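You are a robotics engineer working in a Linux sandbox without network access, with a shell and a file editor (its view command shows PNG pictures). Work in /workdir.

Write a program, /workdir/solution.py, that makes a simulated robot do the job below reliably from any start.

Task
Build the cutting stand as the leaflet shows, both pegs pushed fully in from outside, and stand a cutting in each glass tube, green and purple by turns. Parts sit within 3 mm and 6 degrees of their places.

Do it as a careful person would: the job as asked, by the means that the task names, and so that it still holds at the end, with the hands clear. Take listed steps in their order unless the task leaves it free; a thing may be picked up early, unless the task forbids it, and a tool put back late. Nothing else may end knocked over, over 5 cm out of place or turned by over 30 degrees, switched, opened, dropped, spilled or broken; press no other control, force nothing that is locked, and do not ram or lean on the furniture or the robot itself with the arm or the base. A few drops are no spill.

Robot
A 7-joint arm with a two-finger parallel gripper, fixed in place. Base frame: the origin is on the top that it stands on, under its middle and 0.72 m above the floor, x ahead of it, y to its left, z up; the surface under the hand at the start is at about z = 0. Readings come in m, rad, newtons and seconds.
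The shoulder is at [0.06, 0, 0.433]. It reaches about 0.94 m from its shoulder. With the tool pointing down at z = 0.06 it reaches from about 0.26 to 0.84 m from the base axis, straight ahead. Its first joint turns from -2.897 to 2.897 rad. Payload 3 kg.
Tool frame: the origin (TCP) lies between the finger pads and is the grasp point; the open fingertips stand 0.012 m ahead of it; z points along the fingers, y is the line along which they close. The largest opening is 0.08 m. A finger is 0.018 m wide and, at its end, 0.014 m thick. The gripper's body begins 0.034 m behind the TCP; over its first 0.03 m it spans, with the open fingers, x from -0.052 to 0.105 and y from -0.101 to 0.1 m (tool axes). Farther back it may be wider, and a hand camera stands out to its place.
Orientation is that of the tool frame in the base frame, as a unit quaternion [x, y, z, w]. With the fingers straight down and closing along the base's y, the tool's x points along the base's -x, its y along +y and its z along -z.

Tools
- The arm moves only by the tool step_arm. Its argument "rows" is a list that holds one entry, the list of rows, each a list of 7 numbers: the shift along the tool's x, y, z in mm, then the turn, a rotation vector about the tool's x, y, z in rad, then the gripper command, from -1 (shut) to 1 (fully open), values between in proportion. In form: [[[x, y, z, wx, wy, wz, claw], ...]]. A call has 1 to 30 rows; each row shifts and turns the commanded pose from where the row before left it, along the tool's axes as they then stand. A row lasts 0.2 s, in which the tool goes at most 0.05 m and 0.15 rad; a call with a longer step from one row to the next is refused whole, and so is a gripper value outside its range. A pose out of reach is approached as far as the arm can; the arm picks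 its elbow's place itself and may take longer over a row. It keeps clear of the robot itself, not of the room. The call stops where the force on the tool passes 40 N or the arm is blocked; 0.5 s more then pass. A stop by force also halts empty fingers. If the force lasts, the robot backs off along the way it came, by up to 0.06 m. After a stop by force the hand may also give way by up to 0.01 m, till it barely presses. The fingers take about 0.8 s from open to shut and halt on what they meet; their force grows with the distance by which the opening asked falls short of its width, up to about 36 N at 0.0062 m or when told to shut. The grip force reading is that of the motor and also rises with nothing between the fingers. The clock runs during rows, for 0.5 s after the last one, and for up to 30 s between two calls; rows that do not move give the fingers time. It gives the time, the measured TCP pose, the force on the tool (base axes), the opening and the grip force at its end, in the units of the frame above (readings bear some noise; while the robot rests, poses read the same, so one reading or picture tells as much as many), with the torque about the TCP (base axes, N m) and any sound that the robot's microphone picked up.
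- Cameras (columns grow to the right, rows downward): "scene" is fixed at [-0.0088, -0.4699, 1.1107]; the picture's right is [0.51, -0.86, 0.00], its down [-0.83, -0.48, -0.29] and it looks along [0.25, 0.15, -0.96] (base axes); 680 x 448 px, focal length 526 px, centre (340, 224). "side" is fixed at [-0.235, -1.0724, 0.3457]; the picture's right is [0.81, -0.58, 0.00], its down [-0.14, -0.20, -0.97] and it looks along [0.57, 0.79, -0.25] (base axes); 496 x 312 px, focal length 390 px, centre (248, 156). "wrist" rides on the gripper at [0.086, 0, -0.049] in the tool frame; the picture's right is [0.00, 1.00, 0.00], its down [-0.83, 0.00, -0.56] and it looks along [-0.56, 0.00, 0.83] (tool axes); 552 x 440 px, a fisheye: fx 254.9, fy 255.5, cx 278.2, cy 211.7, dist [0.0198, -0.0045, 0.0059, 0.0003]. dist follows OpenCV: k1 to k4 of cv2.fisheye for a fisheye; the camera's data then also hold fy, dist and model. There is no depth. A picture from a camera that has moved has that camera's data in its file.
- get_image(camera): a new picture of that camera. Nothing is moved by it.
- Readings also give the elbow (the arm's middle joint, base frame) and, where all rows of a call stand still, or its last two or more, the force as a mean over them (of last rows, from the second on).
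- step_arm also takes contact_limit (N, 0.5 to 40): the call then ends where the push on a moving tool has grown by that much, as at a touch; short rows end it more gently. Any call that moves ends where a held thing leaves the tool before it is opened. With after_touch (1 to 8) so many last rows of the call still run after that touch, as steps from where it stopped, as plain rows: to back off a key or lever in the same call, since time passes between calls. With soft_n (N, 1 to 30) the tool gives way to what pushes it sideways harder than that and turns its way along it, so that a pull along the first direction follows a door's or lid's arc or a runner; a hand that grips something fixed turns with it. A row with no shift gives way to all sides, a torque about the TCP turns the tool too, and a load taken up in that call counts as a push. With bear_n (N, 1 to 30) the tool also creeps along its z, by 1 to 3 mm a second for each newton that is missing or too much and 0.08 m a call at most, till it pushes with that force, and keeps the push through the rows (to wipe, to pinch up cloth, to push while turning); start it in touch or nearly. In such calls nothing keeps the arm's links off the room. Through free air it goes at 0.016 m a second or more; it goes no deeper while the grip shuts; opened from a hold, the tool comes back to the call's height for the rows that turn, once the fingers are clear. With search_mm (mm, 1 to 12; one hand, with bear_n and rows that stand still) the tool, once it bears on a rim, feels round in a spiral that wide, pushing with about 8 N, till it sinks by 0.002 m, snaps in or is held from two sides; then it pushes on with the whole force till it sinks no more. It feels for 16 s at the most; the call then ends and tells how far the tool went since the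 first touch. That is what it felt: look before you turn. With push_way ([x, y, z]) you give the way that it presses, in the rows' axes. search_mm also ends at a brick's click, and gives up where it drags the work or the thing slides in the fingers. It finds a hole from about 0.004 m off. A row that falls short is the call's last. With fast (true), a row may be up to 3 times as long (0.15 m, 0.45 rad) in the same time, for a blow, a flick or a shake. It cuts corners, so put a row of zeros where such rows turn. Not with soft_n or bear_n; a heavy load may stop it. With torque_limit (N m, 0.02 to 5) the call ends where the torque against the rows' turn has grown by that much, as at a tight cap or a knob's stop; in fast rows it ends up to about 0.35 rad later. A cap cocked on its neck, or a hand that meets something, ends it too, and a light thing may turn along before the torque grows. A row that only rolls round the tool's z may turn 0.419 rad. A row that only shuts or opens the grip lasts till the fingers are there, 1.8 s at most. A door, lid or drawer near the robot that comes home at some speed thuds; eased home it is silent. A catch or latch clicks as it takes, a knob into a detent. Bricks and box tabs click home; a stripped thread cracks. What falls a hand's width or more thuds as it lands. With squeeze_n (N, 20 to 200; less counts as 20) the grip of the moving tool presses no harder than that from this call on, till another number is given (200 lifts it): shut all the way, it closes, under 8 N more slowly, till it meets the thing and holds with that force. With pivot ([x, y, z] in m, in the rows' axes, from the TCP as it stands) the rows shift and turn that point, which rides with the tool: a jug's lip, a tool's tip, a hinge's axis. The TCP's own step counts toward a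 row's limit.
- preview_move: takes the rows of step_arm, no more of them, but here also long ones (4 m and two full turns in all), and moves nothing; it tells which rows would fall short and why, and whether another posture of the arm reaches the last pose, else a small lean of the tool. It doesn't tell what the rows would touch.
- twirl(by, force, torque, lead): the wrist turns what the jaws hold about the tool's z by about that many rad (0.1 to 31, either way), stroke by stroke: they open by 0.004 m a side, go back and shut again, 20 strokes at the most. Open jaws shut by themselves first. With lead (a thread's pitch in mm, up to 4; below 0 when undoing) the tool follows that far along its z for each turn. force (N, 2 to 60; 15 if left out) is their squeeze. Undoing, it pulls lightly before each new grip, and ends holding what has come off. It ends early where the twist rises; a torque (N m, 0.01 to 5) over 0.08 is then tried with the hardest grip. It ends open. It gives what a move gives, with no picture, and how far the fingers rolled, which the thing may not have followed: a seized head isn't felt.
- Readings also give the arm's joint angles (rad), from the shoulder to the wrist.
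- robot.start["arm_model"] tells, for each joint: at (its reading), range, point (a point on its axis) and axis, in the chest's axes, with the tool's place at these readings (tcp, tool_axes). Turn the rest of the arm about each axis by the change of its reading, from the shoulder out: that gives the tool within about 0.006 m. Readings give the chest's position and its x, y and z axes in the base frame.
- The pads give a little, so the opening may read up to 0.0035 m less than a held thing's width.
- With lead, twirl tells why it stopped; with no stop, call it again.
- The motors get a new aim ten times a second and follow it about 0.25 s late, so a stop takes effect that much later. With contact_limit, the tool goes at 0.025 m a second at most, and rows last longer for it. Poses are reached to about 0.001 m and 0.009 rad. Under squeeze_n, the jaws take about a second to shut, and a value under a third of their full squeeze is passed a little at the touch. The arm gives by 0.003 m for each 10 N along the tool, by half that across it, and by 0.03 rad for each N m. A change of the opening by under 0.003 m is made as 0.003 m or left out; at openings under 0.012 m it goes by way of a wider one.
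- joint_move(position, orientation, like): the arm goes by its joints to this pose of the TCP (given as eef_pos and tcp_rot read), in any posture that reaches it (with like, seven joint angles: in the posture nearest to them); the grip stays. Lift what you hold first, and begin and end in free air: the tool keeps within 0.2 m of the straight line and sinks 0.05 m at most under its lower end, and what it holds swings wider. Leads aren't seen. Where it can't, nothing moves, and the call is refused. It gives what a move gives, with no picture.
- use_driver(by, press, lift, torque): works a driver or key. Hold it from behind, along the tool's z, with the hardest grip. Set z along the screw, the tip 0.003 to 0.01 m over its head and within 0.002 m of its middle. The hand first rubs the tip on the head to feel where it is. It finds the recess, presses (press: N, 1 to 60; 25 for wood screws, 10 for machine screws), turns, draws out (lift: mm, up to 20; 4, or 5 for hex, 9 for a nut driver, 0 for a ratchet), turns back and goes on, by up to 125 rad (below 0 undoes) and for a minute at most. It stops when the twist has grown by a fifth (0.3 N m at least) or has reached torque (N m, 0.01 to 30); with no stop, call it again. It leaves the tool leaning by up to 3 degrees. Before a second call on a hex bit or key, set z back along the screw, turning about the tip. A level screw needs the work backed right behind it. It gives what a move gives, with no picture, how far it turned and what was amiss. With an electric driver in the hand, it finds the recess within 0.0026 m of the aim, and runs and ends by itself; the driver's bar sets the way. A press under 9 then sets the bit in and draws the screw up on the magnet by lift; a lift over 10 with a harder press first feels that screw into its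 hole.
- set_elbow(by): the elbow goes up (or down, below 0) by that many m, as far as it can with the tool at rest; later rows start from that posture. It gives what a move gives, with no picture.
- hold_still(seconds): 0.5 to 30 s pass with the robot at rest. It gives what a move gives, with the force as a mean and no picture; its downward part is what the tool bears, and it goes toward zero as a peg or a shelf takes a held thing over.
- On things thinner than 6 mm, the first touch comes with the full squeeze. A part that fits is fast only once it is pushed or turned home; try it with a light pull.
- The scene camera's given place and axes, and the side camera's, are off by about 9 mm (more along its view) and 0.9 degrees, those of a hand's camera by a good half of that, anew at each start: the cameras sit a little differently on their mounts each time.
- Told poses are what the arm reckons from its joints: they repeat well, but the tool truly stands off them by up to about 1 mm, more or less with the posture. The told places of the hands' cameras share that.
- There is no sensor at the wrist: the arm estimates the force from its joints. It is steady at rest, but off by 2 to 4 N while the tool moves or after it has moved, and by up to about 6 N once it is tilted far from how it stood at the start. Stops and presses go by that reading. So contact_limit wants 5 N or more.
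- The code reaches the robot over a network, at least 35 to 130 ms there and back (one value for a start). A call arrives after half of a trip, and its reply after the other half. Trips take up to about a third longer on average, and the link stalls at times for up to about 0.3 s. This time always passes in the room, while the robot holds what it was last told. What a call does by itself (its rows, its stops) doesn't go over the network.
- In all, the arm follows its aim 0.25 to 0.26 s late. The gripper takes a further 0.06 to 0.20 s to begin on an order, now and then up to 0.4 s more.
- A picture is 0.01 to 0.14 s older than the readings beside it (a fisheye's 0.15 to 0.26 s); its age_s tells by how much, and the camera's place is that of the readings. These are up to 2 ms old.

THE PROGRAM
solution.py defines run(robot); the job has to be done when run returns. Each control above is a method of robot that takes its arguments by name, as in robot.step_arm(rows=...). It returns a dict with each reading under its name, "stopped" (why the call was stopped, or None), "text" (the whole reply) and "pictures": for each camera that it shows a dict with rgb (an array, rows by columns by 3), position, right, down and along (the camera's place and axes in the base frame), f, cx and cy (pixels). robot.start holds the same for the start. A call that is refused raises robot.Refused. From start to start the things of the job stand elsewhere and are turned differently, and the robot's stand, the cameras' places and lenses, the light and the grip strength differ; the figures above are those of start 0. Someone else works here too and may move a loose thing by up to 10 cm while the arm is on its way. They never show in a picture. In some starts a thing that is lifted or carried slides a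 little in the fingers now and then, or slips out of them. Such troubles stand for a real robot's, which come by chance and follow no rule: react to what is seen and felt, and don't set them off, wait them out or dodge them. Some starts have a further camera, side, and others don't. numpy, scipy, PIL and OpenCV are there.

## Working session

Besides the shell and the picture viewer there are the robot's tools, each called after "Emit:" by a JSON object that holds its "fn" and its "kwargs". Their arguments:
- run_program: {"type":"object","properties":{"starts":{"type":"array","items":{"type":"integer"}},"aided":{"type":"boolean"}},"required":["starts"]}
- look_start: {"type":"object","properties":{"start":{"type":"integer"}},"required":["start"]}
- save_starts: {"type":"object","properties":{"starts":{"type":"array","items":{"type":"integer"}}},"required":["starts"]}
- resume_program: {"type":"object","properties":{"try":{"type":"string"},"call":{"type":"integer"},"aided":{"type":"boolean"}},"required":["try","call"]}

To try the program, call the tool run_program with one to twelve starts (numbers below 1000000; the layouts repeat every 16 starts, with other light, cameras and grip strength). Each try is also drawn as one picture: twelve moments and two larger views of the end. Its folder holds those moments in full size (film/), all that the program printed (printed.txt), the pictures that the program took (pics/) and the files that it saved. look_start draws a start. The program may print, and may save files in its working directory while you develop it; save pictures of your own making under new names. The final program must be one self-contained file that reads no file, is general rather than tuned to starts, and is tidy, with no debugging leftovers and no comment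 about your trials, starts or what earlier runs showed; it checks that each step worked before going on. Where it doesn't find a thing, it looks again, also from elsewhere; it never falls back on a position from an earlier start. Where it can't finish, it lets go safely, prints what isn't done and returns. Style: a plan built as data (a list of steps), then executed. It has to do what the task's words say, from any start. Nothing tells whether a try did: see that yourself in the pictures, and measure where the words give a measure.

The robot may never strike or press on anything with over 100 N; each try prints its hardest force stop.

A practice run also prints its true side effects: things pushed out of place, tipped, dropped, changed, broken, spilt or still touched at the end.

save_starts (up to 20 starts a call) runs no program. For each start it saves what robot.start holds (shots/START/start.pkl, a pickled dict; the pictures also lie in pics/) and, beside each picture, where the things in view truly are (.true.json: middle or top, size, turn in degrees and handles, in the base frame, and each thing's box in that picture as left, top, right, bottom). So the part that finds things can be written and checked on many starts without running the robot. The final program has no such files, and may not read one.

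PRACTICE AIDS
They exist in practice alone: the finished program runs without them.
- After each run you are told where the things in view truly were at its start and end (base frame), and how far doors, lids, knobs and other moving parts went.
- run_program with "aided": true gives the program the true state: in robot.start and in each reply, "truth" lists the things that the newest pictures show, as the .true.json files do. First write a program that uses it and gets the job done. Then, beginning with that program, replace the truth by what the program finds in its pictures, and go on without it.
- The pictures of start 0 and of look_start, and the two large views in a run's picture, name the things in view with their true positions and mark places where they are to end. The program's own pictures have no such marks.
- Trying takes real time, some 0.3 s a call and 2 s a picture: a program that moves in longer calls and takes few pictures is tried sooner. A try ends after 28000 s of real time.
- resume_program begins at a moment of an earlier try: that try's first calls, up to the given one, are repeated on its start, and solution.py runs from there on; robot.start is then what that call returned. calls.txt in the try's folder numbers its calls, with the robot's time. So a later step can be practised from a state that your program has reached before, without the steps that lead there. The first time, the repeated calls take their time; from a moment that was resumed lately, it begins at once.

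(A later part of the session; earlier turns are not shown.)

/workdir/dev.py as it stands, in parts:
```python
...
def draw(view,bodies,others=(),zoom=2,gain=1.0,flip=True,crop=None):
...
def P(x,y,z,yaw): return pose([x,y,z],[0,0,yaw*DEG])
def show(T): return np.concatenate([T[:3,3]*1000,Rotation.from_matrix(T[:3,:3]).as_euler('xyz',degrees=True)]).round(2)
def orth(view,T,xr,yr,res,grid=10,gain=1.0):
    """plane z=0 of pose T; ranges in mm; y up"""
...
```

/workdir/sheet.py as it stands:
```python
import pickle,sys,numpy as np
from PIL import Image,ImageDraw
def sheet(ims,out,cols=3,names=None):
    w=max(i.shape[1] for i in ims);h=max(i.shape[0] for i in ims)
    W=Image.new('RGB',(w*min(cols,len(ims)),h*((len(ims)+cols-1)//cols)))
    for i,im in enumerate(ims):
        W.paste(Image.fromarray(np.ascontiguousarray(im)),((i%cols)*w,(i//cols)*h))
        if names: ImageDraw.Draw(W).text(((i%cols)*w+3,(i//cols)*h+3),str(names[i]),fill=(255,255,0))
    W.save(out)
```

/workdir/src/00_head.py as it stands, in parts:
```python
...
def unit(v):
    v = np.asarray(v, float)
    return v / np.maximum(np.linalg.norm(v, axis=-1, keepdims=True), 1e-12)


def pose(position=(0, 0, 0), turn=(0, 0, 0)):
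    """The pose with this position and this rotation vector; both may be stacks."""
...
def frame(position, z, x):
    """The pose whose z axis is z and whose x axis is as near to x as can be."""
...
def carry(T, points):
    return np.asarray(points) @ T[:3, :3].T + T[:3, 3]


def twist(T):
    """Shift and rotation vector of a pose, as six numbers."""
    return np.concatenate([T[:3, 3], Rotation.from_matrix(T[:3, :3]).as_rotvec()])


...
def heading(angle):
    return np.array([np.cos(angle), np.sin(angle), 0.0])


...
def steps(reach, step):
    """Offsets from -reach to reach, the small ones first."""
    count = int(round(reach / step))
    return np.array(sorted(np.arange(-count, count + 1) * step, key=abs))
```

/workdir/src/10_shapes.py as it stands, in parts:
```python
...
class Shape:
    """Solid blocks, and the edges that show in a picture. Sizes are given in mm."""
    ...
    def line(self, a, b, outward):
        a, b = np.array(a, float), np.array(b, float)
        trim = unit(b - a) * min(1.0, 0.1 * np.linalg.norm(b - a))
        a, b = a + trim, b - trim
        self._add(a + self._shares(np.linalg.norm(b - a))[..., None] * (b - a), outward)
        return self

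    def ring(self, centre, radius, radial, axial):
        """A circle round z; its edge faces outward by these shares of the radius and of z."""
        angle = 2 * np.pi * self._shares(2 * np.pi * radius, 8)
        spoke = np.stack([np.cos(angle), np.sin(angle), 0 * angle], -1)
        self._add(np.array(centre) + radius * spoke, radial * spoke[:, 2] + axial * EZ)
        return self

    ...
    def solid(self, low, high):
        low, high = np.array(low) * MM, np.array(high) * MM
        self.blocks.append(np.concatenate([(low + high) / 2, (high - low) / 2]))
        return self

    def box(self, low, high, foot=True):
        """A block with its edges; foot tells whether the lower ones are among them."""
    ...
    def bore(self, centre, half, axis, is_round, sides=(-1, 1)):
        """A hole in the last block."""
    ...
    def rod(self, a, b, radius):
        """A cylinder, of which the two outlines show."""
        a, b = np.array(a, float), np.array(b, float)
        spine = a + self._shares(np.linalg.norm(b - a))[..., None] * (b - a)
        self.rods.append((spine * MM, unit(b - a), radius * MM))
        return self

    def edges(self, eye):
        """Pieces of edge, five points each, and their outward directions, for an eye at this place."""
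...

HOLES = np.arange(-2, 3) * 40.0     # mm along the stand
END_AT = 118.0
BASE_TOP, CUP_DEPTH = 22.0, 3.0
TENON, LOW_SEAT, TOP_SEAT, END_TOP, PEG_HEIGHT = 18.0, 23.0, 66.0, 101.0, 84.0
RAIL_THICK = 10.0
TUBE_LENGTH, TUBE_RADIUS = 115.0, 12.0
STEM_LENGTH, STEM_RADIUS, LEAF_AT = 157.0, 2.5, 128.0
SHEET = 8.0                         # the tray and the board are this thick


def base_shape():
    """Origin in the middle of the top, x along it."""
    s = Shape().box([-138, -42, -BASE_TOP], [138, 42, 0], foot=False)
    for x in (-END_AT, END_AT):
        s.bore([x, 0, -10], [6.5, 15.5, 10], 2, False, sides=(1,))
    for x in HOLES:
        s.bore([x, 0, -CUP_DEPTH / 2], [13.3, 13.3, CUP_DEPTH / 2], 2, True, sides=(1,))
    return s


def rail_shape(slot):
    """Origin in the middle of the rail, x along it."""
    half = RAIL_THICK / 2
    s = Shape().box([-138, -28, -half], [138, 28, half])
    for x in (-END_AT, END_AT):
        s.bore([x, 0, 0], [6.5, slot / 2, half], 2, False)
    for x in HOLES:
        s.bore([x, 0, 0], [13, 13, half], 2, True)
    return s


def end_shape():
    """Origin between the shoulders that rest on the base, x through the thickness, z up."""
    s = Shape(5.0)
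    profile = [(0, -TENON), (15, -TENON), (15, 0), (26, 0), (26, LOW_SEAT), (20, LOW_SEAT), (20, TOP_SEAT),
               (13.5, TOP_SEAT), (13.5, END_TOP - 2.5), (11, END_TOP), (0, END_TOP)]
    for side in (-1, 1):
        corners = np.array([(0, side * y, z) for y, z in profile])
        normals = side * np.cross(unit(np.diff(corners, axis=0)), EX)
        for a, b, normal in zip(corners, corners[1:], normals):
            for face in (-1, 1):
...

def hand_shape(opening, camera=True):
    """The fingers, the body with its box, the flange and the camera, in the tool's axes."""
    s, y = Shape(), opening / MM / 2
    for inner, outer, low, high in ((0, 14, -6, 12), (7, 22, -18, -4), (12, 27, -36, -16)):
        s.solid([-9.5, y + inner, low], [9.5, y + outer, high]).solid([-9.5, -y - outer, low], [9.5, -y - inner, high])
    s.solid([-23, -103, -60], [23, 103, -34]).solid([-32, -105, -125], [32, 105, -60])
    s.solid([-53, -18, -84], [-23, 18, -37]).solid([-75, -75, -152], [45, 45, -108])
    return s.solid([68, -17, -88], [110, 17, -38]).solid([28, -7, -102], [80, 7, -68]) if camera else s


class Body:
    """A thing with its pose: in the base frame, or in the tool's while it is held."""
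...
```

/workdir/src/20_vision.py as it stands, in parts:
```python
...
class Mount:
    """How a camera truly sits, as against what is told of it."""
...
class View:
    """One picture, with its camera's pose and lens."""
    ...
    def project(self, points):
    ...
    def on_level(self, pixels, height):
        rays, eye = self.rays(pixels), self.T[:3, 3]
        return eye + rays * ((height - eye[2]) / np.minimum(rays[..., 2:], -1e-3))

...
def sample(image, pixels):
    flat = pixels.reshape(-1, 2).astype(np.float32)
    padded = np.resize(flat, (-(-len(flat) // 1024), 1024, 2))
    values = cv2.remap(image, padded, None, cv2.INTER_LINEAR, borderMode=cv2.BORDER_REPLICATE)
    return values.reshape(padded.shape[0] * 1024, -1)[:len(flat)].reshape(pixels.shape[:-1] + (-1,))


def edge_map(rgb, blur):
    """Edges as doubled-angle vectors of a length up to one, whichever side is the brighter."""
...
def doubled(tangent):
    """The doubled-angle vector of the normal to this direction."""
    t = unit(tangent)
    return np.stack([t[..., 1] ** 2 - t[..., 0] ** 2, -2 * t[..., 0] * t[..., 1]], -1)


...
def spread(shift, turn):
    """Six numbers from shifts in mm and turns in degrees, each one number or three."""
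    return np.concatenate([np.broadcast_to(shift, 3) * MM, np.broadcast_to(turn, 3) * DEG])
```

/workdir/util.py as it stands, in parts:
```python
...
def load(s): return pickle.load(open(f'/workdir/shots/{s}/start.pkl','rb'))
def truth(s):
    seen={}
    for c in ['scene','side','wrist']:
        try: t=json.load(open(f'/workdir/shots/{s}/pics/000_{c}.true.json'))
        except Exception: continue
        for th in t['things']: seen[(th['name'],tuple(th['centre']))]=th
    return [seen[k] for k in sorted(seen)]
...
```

View /workdir/v/b.png

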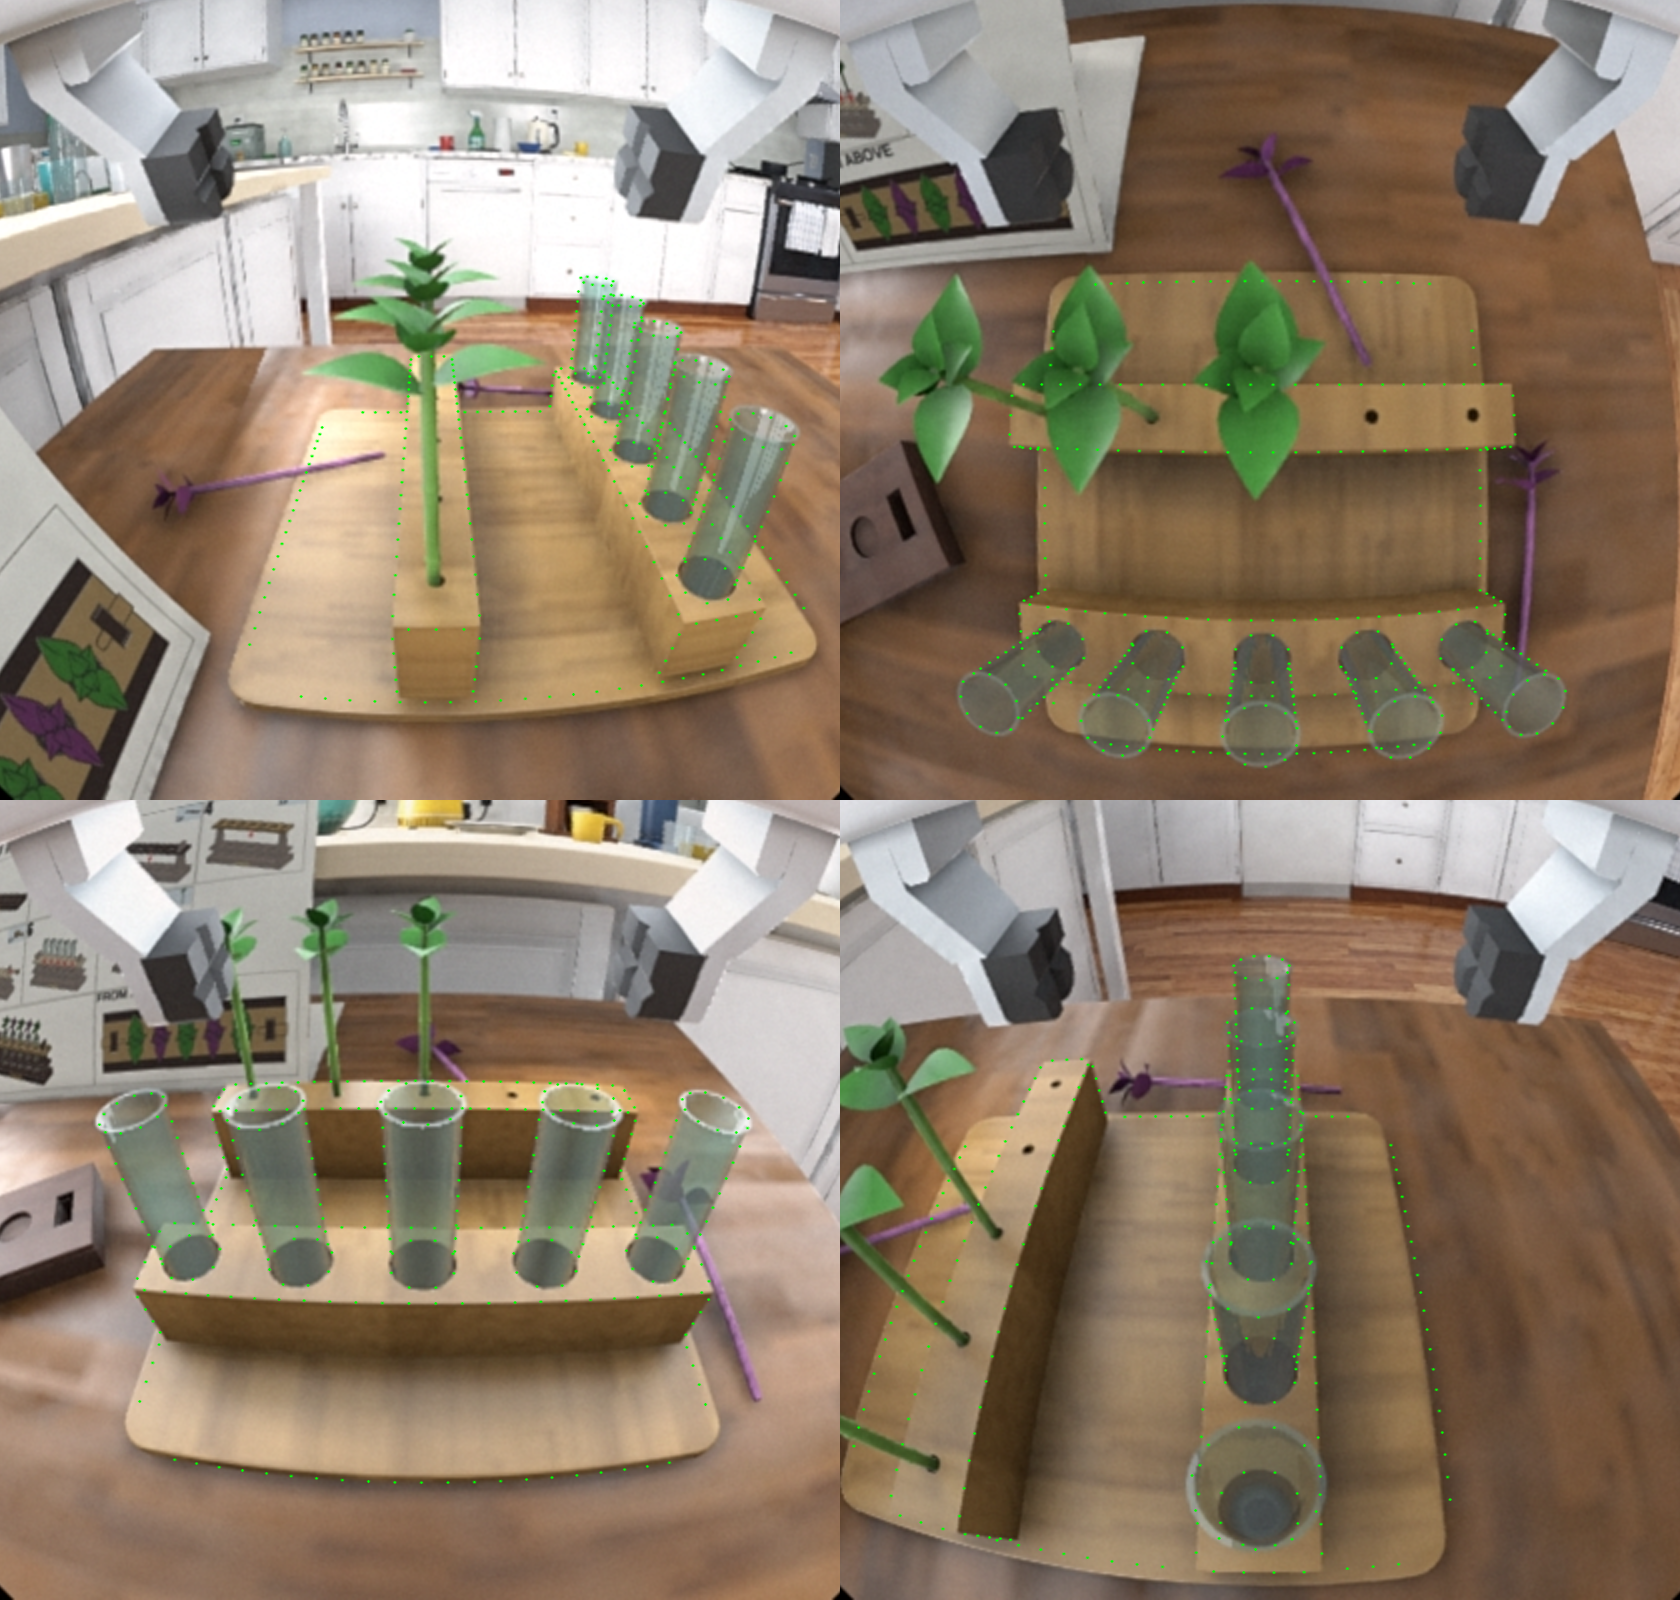

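View /workdir/v/a.png

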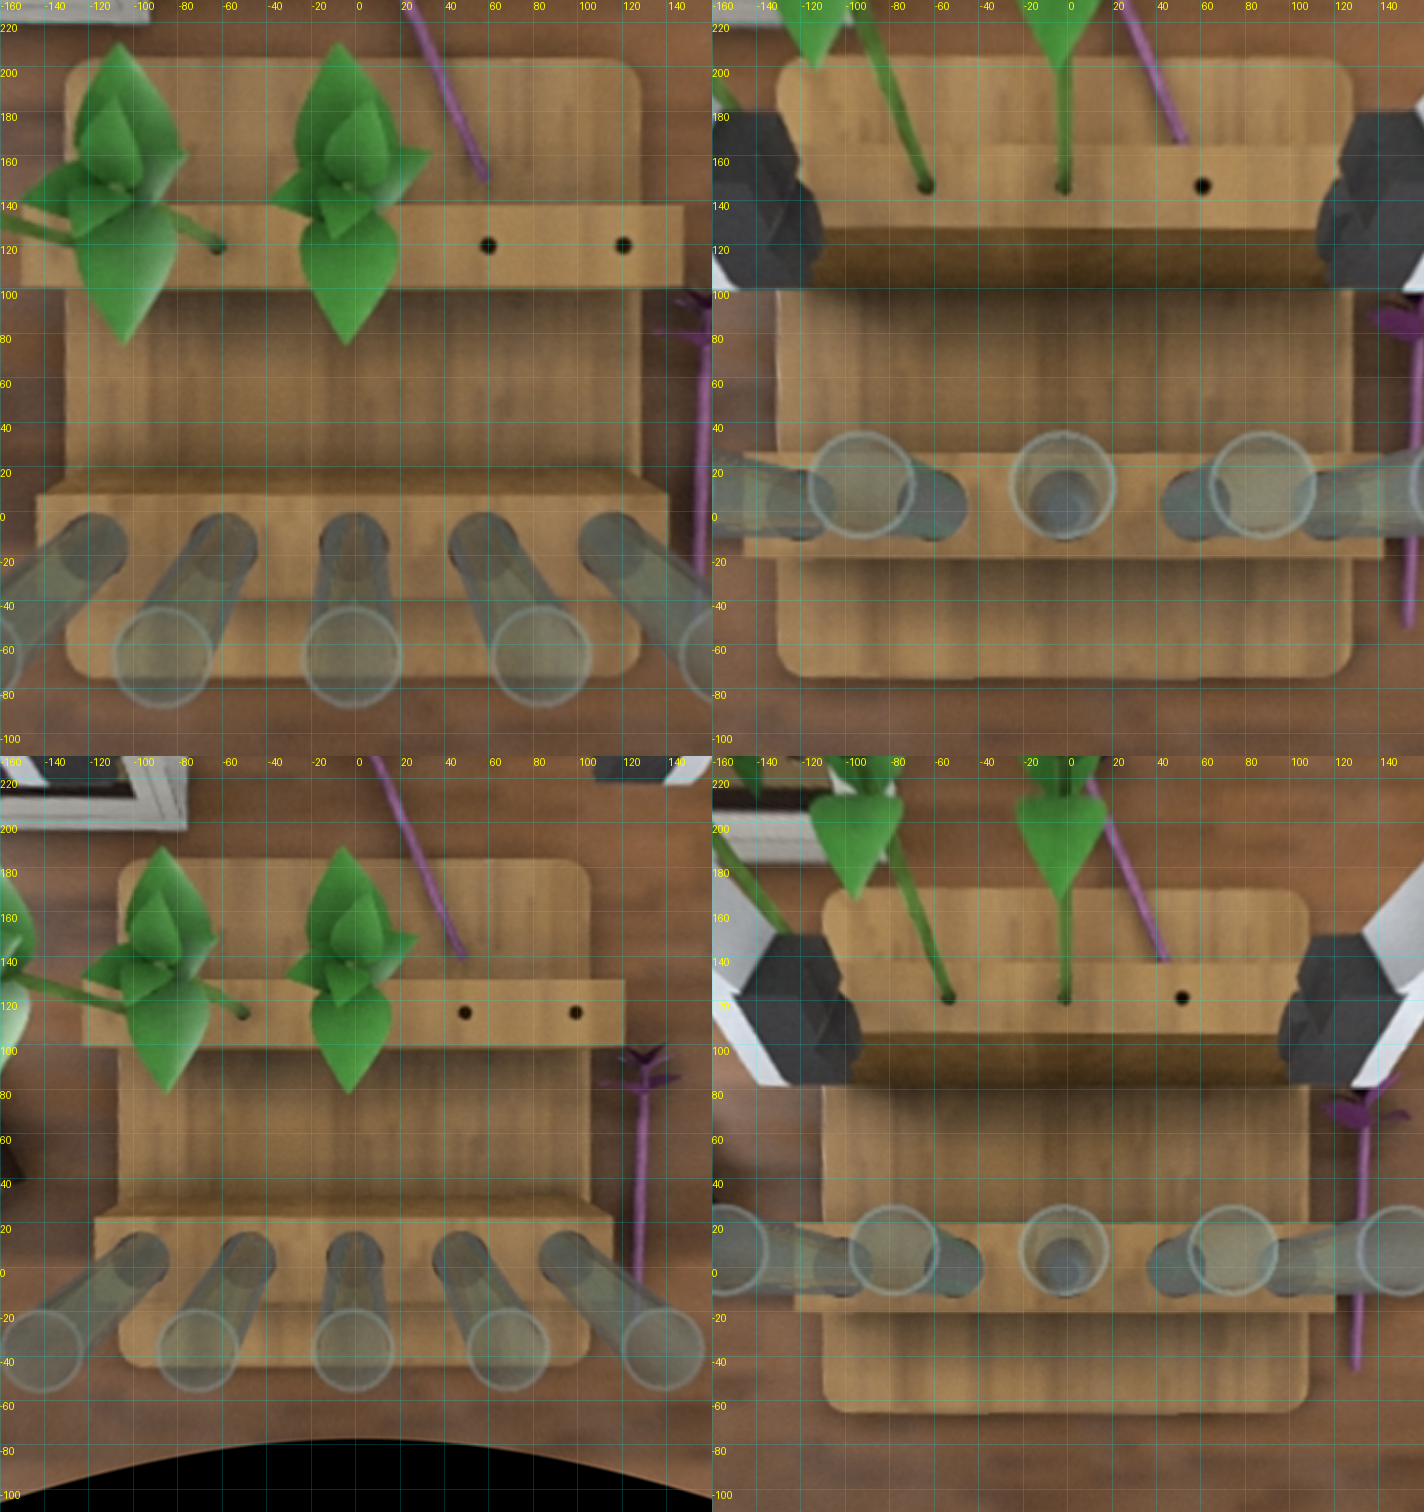

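```bash
cd /workdir && cat > t3.py <<'E'
from dev import *
from util import load
ims=[]
for s in range(16):
    st=load(s); v=View(st['pictures']['scene'],Mount())
    print(s,st['chest position'],np.array(st['eef_pos']),np.array(st['joint angles']),v.T[:3,3],v.on_level(v.centre,0),list(st['pictures']))
    ims.append(orth(v,pose([0,0,0.1]),(-260,200),(-230,230),1.1,50,gain=1.5))
sheet(ims,'v/a.png',4,list(range(16)))
E
python t3.py
```

```text
0 [0.0001, 0.0001, 0.4328] [ 0.469 -0.123  0.297] [ 0.45  -0.187 -0.764  2.615 -0.202  0.674 -0.145] [-0.009 -0.47   1.111] [ 0.283 -0.299  0.   ] ['scene', 'wrist', 'side']
1 [0.0, 0.0001, 0.4331] [0.455 0.064 0.372] [ 0.136 -0.374  0.024  2.627  0.01   0.887  0.152] [ 0.644 -0.332  1.117] [0.531 0.138 0.   ] ['scene', 'wrist', 'side']
2 [-0.0, 0.0001, 0.4329] [ 0.206 -0.385  0.321] [-1.21  -0.234  0.     2.646  0.     0.73  -1.211] [-0.182 -0.612  1.489] [ 0.279 -0.423  0.   ] ['scene', 'wrist', 'side']
3 [0.0001, -0.0, 0.433] [0.323 0.409 0.374] [ 0.941 -0.112  0.059  2.354  0.009  0.897  0.993] [0.669 0.505 1.167] [0.316 0.409 0.   ] ['scene', 'wrist', 'side']
4 [0.0001, -0.0001, 0.4331] [0.39  0.138 0.387] [ 0.38  -0.539  0.016  2.721  0.01   0.962  0.389] [0.509 0.71  1.116] [0.266 0.406 0.   ] ['scene', 'wrist', 'side']
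5 [-0.0001, 0.0001, 0.4331] [0.475 0.026 0.378] [ 0.016 -0.328  0.047  2.569  0.019  0.902  0.047] [ 0.384 -0.416  1.145] [ 0.474 -0.31   0.   ] ['scene', 'wrist', 'side']
6 [0.0001, 0.0001, 0.4329] [0.422 0.24  0.346] [ 0.552 -0.22   0.033  2.555  0.01   0.806  0.578] [-0.004  0.224  1.144] [0.338 0.514 0.   ] ['scene', 'wrist', 'side']
7 [0.0, -0.0001, 0.4329] [0.534 0.012 0.329] [ 0.045 -0.073 -0.019  2.443 -0.003  0.771  0.026] [0.446 0.024 1.155] [0.37  0.037 0.   ] ['scene', 'wrist', 'side']
8 [0.0001, -0.0001, 0.4331] [0.492 0.123 0.313] [ 0.239 -0.11   0.038  2.536  0.007  0.716  0.272] [ 0.262 -0.471  1.124] [ 0.206 -0.237  0.   ] ['scene', 'wrist', 'side']
9 [0.0, -0.0, 0.4329] [-0.1    0.664  0.265] [ 2.068  0.616 -0.307  1.655  0.222  0.904  1.677] [0.54  0.608 1.082] [0.317 0.439 0.   ] ['scene', 'wrist', 'side']
10 [-0.0002, 0.0, 0.4329] [ 0.106 -0.504  0.357] [-1.477 -0.03  -0.003  2.309 -0.002  0.864 -1.48 ] [ 0.684 -0.344  1.157] [ 0.511 -0.362  0.   ] ['scene', 'wrist', 'side']
11 [0.0001, -0.0001, 0.4331] [0.225 0.41  0.374] [ 1.157 -0.243  0.031  2.498  0.01   0.887  1.182] [0.58  0.324 1.151] [0.26  0.385 0.   ] ['scene', 'wrist', 'side']
12 [-0.0, -0.0, 0.433] [0.309 0.326 0.29 ] [ 0.883 -0.166  0.04   2.677  0.01   0.63   0.915] [0.62  0.589 1.133] [0.32  0.459 0.   ] ['scene', 'wrist', 'side']
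13 [-0.0, -0.0001, 0.4332] [0.241 0.497 0.334] [ 1.199  0.07   0.023  2.255 -0.003  0.817  1.222] [0.245 0.623 1.161] [0.376 0.472 0.   ] ['scene', 'wrist', 'side']
14 [-0.0, 0.0001, 0.4331] [0.383 0.37  0.386] [ 1.218 -0.122 -0.358  2.327 -0.054  0.93   0.894] [0.498 0.391 1.193] [0.316 0.367 0.   ] ['scene', 'wrist', 'side']
15 [-0.0, -0.0001, 0.4329] [ 0.412 -0.188  0.346] [ 0.129 -0.398 -0.634  2.649 -0.309  0.845 -0.255] [ 0.084 -0.424  1.187] [ 0.239 -0.438  0.   ] ['scene', 'wrist', 'side']
```

View /workdir/v/a.png

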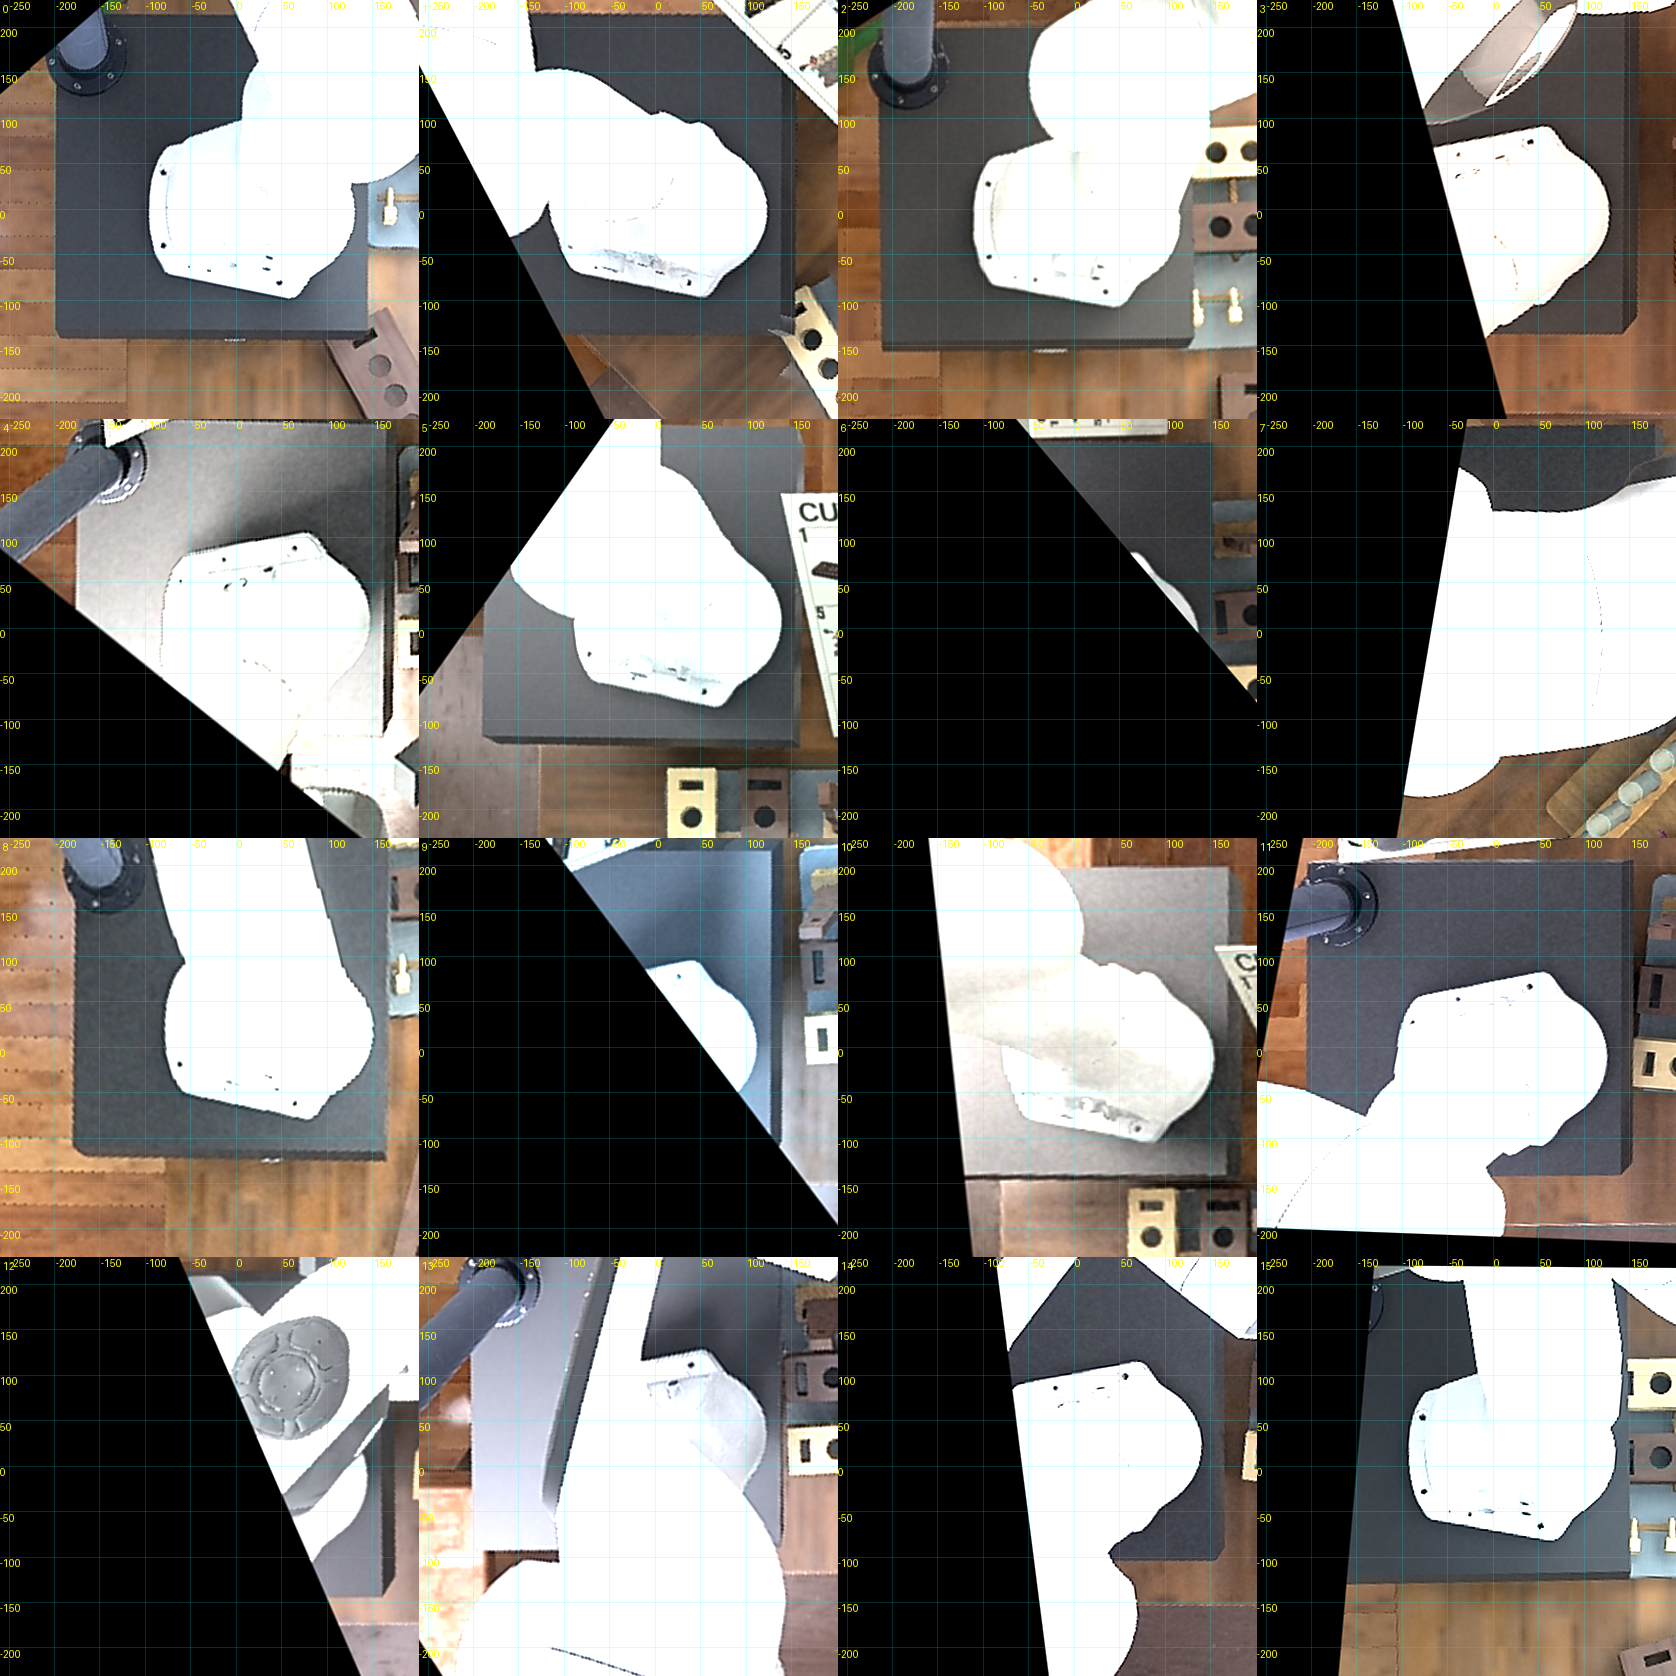

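```bash
cd /workdir && python - <<'E'
s=open('src/10_shapes.py').read()
i=s.index('HOLES = ')
j=s.index('def hand_shape')
new='''HOLES = np.arange(-2, 3) * 40.0     # mm along the stand
RACK_HOLES = np.arange(-2, 3) * 50.0
END_AT = 118.0
BASE_TOP, CUP_DEPTH = 22.0, 3.0
TENON, LOW_SEAT, TOP_SEAT, END_TOP, PEG_HEIGHT = 18.0, 24.0, 66.0, 101.0, 84.3
RAIL_THICK = 10.0
TUBE_LENGTH, TUBE_RADIUS = 115.0, 12.4
STEM_LENGTH, STEM_RADIUS, LEAF_AT = 157.0, 2.5, 128.0
SHEET = 8.0                         # the tray and the board are this thick


def base_shape():
    """Origin in the middle of the top, x along it."""
    s = Shape().box([-138, -42, -BASE_TOP], [138, 42, 0], foot=False)
    for x in (-END_AT, END_AT):
        s.bore([x, 0, -10], [6.3, 15.5, 10], 2, False, sides=(1,))
    for x in HOLES:
        s.bore([x, 0, -CUP_DEPTH / 2], [13.5, 13.5, CUP_DEPTH / 2], 2, True, sides=(1,))
    return s


def rail_shape(slot):
    """Origin in the middle of the rail, x along it."""
    half = RAIL_THICK / 2
    s = Shape().box([-138, -28, -half], [138, 28, half])
    for x in (-END_AT, END_AT):
        s.bore([x, 0, 0], [6.3, slot / 2, half], 2, False)
    for x in HOLES:
        s.bore([x, 0, 0], [13, 13, half], 2, True)
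    return s


def end_shape():
    """Origin between the shoulders that rest on the base, x through the thickness, z up."""
    s, half = Shape(5.0), 5.9
    profile = [(0, -TENON), (15, -TENON), (15, 0), (26, 0), (26, LOW_SEAT), (20, LOW_SEAT), (20, TOP_SEAT),
               (14, TOP_SEAT), (14, END_TOP - 2.5), (11.6, END_TOP), (0, END_TOP)]
    for side in (-1, 1):
        corners = np.array([(0, side * y, z) for y, z in profile])
        normals = side * np.cross(unit(np.diff(corners, axis=0)), EX)
        for a, b, normal in zip(corners, corners[1:], normals):
            for face in (-1, 1):
                s.line(a + half * face * EX, b + half * face * EX, normal + face * EX)
        for corner, before, after in zip(corners[1:], normals, normals[1:]):
            s.line(corner - half * EX, corner + half * EX, before + after)
    for width, low, high in ((15, -TENON, 0), (26, 0, LOW_SEAT), (20, LOW_SEAT, TOP_SEAT),
                             (11.6, END_TOP - 2.5, END_TOP), (14, TOP_SEAT, END_TOP - 2.5)):
        s.solid([-half, -width, low], [half, width, high])
    return s.bore([0, 0, PEG_HEIGHT], [half, 4.5, 4.4], 0, False)


def peg_shape():
    """Origin where the shaft leaves the head, x along the shaft."""
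    s = Shape(4.0).box([-15.7, -6.6, -6.6], [-0.3, 6.6, 6.6]).rod([1, 0, 0], [20, 0, 0], 4)
    s.line([24, -2, 0], [24, 2, 0], EX).line([24, 0, -2], [24, 0, 2], EX)
    return s.solid([0, -2.8, -2.8], [23.5, 2.8, 2.8])


def tube_shape():
    """Origin in the middle of the bottom, z up."""
    s = Shape().rod([0, 0, 3], [0, 0, TUBE_LENGTH - 3], TUBE_RADIUS)
    s.ring([0, 0, TUBE_LENGTH], TUBE_RADIUS + 0.2, 1, 1).ring([0, 0, 0], TUBE_RADIUS, 1, -1)
    return s.solid([-TUBE_RADIUS, -TUBE_RADIUS, 0], [TUBE_RADIUS, TUBE_RADIUS, TUBE_LENGTH])


def cutting_shape():
    """Origin at the cut end, z along the stem, y along the wide pair of leaves."""
    s = Shape().solid([-STEM_RADIUS, -STEM_RADIUS, 0], [STEM_RADIUS, STEM_RADIUS, LEAF_AT])
    s.solid([-12, -34, LEAF_AT], [12, 34, LEAF_AT + 14])
    return s.solid([-16, -14, LEAF_AT + 14], [16, 14, STEM_LENGTH])


def sheet_shape(half, low, high):
    """A flat sheet with rounded corners."""
    s = Shape(10.0).solid([-half, low, 0], [half, high, SHEET])
    for y, side in ((low, -1), (high, 1)):
        s.line([15 - half, y, SHEET], [half - 15, y, SHEET], [0, side, 1])
        s.line([side * half, low + 15, SHEET], [side * half, high - 15, SHEET], [side, 0, 1])
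    return s


def board_shape():
    """Origin on the table under the middle of the tubes' rack, x along it, y towards the cuttings' rack."""
    s = sheet_shape(130, -75, 205).box([-122, 100, SHEET], [122, 130, 58]).box([-122, -20, SHEET], [122, 20, 48])
    for x in RACK_HOLES:
        s.bore([x, 0, 28], [13.4, 13.4, 20], 2, True, sides=(1,))
    return s


def tray_shape():
    """Origin on the table under the lower rail's place, x along the rails, y away from the ends' holder."""
    s = sheet_shape(140, -134.5, 125.5).box([-30, -110, SHEET], [120, -70.5, 26])
    for x in (-62, 62):
        s.solid([x - 4, -35, SHEET], [x + 4, 122, 14.5])
    return s.solid([-127, -81, SHEET], [-55, -73, 10.5])


'''
open('src/10_shapes.py','w').write(s[:i]+new+s[j:])
E
cat >> dev.py <<'E'
def true_bodies(s):
    from util import truth
    t=truth(s); g=lambda n:[x for x in t if x['name']==n]
    out={}
    b=g('cutting stand base')[0]; out['base']=Body('base',base_shape(),P(*b['centre'][:2],.022,b['yaw']))
    lo=np.array(g('lower rail')[0]['centre']); 
    if g('top rail'): y=unit((np.array(g('top rail')[0]['centre'])-lo)*[1,1,0])
    else: y=unit((lo-np.array(b['centre']))*[1,1,0])
    yw=g('lower rail')[0]['yaw']
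    if heading((yw+90)*DEG)@y<0: yw+=180
    T=P(lo[0],lo[1],0,yw); out['tray']=Body('tray',tray_shape(),T)
    out['low']=Body('low',rail_shape(40.6),T@pose([0,0,.02])); out['top']=Body('top',rail_shape(28.8),T@pose([0,.087,.02]))
    for k,x in enumerate((5,85)): out[f'end{k}']=Body('end',end_shape(),T@P(x*MM,-.09,.026,90))
    for k,x in enumerate((-112,-67)): out[f'peg{k}']=Body('peg',peg_shape(),T@P(x*MM,-.0926,.015,90))
    tb=np.array([x['centre'] for x in g('glass tube')]); c=tb.mean(0); x=unit(tb[-1]-tb[0])
    if x@(c-lo)<0: x=-x
    T=frame([c[0],c[1],0],EZ,x); out['board']=Body('board',board_shape(),T)
    for k in range(5):
        out[f'tube{k}']=Body('tube',tube_shape(),T@pose([(k-2)*.05,0,.008])); out[f'tube{k}'].glass=True
    return out
E
cat > t4.py <<'E'
from dev import *
from util import load
ims=[];M={}
for s in range(16):
    st=load(s); m=Mount(); v=View(st['pictures']['scene'],m)
    B=true_bodies(s); use=[B[k] for k in ('base','low','top','tray','board')]
    best=None
    c=np.array([[0,0,0,a,b,0] for a in steps(.03,.002) for b in steps(.03,.002)])
    em=edge_map(v.rgb,1.0); pcs=np.concatenate([carry(b.T,v.edges(b,list(B.values()))) for b in use])
    e=v.project(pcs[:,[0,-1]]); d=doubled(e[:,1]-e[:,0]); sc=[]
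    for x in c:
        m.T=pose(x[:3],x[3:]); sc.append((sample(em,v.project(pcs[:,2]))*d).sum())
    x=c[np.argmax(sc)]; m.T=pose(x[:3],x[3:])
    f=fit([v],[(b,b.T,spread(.4,.3)) for b in use],list(B.values()),mount=(m,np.eye(4),spread(12,1.2)),reach=(5,4,3,2,2))
    print(s,twist(m.T)*1000,[round(f[b][0],2) for b in use],show(inv(B['board'].T)@B['base'].T)[[0,1,5]],show(inv(B['board'].T)@B['tray'].T)[[0,1,5]])
    M[s]=m.T
    ims.append(orth(v,B['board'].T,(-750,250),(-150,550),2.4,100,gain=1.2))
pickle.dump(M,open('scenecal.pkl','wb'))
sheet(ims,'v/a.png',4,list(range(16)))
E
python t4.py
```

```text
0 [-9.371 -3.112 -4.661  2.328  8.022 -5.673] [0.91, 0.67, 0.7, 0.67, 0.93] [-324.25   -2.97   28.95] [-676.18   82.71   89.94]
1 [ 2.632  1.522 -0.809  4.025  4.953 -5.225] [0.95, 0.92, 0.88, 0.91, 0.91] [-296.83   -8.04    5.24] [-660.35   45.09   76.94]
2 [ 0.135 -3.394  8.252  6.715 -3.579 15.081] [0.87, 0.79, 0.55, 0.42, 0.96] [-380.31    4.44    4.61] [-690.55   22.45   95.49]
3 [-9.982  0.152  6.867  0.464  8.988 -6.292] [0.93, 0.92, 0.97, 0.96, 0.93] [-327.11  -14.75   -5.39] [-641.89   26.54   90.79]
4 [ -4.967  -0.193   4.671  14.717  15.07  -17.552] [0.95, 0.94, 0.8, 0.87, 0.93] [-350.17    0.99    9.87] [-679.19   62.33   92.  ]
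5 [  3.374   4.227  -5.591   0.668  -1.274 -14.56 ] [0.91, 0.94, 0.97, 0.75, 0.94] [-331.07   19.71   -1.18] [-641.95   55.16   90.89]
6 [  1.966   4.47   -2.649   7.937 -12.774   1.13 ] [0.94, 0.84, 0.7, 0.77, 0.86] [-349.49   30.     -9.39] [-684.45   65.05   92.54]
7 [ -5.24   -7.448  -9.2    18.51  -10.325   4.591] [0.59, 0.96, 0.94, 0.68, 0.86] [-330.66  -14.33   -4.31] [-673.54   32.5    87.76]
8 [ -4.454  -5.701  -7.282 -14.738 -11.321 -14.367] [0.94, 0.84, 0.93, 0.78, 0.96] [-332.09    5.39  -13.09] [-646.19   46.72   93.83]
9 [  3.647  11.273  -6.245  -3.38  -13.646  -4.287] [0.93, 0.91, 0.92, 0.84, 0.94] [-322.25   -3.8    16.04] [-636.16   44.75   93.88]
10 [  1.673   2.822 -16.589  11.606   5.603  -3.919] [0.92, 0.96, 0.95, 0.98, 0.95] [-354.07    8.58    1.11] [-645.69   92.26   87.73]
11 [  5.413  -5.649 -14.269  -8.207   8.336  -2.616] [0.95, 0.93, 0.96, 0.77, 0.95] [-309.51   24.82   -6.25] [-644.36   81.83   82.65]
12 [-3.167 -2.955  2.482  1.155 12.157 10.423] [0.93, 0.86, 0.95, 0.72, 0.93] [-312.19    7.49  -13.95] [-655.01   40.14   85.34]
13 [ -2.924 -11.25   -6.858  17.834  10.071   0.465] [0.9, 0.96, 0.94, 0.89, 0.91] [-340.21   -5.94   -0.15] [-664.07   51.65   92.9 ]
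14 [  1.733   4.899 -13.501   9.005 -15.506   0.146] [0.52, 0.93, 0.96, 0.58, 0.96] [-300.57   -1.4   -24.9 ] [-656.31   32.14   84.92]
15 [ 4.833 -2.198 -1.215 -8.466  9.596 15.608] [0.95, 0.78, 0.83, 0.75, 0.95] [-315.93   -2.16   15.57] [-662.82   53.64   89.17]
```

View /workdir/v/a.png

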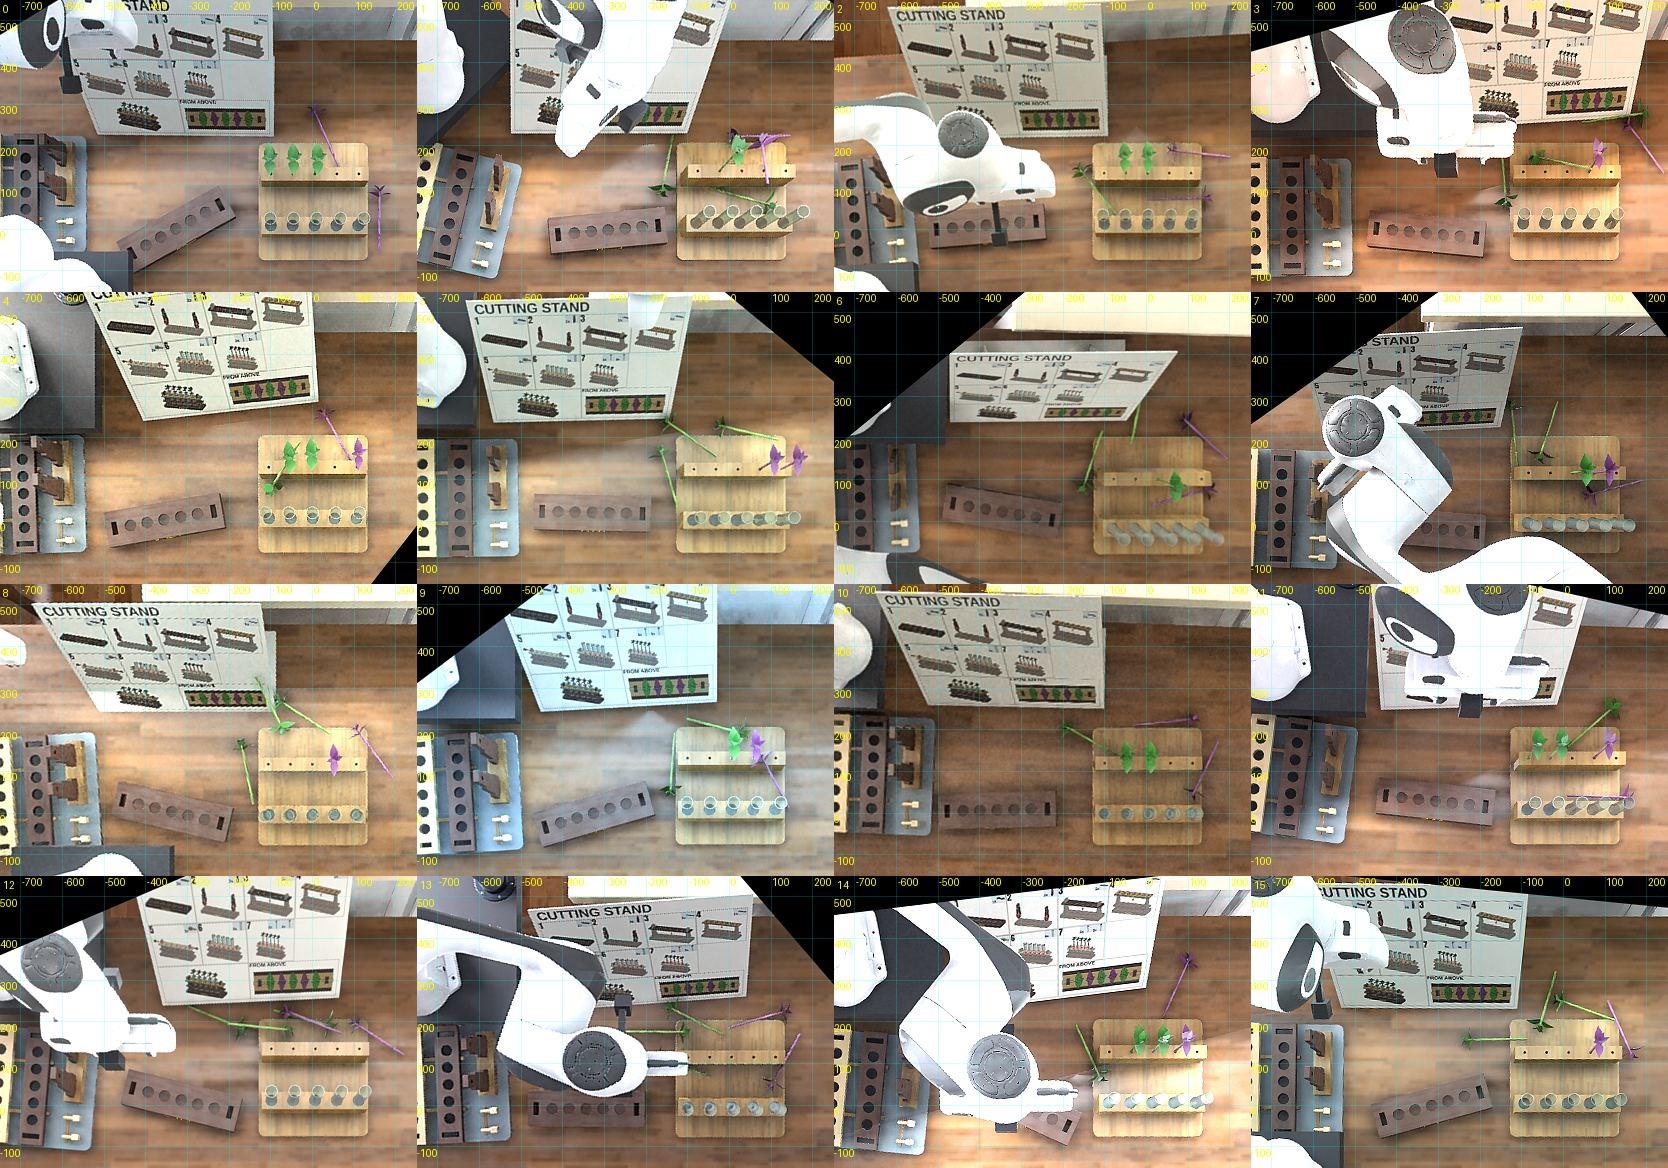

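```bash
cd /workdir && cat > t5.py <<'E'
from dev import *
from util import load
M=pickle.load(open('scenecal.pkl','rb'))
ims=[]
for s in (0,2,4,5,8,10,13,6,3):
    st=load(s); m=Mount(); m.T=M[s]; v=View(st['pictures']['scene'],m)
    ims.append(orth(v,pose([0,0,0.1]),(-240,200),(-200,260),.8,20,gain=1.5))
sheet(ims,'v/a.png',3)
L=pickle.load(open('runs/004_start0/log.pkl','rb'))
m=Mount(); x=np.load('cal0.npy'); m.T=pose(x[:3],x[3:])
V=[View(l['pic'],m,l['obs']['width']) for l in L[:12]]
T=true_bodies(0)['board'].T
ims=[orth(V[4],T,(-300,0),(180,450),.5,20),orth(V[2],T,(-300,0),(180,450),.5,20,gain=2),orth(V[4],T@pose([-.093,0,0])@frame([0,0,0],EX,EY),(180,480),(-20,290),.5,20)]
Tl=T@pose([0,.218,0])@pose(turn=60*DEG*EX)
st=load(0); mm=Mount(); mm.T=M[0]; v=View(st['pictures']['scene'],mm)
ims+=[orth(v,Tl,(-560,-60),(-20,330),.85,20),orth(V[3],Tl,(-560,-60),(-20,330),.85,20),draw(V[4],[],zoom=3,crop=(60,40,260,240))]
sheet(ims,'v/b.png',3)
E
python t5.py
```

```text
(no output)
```

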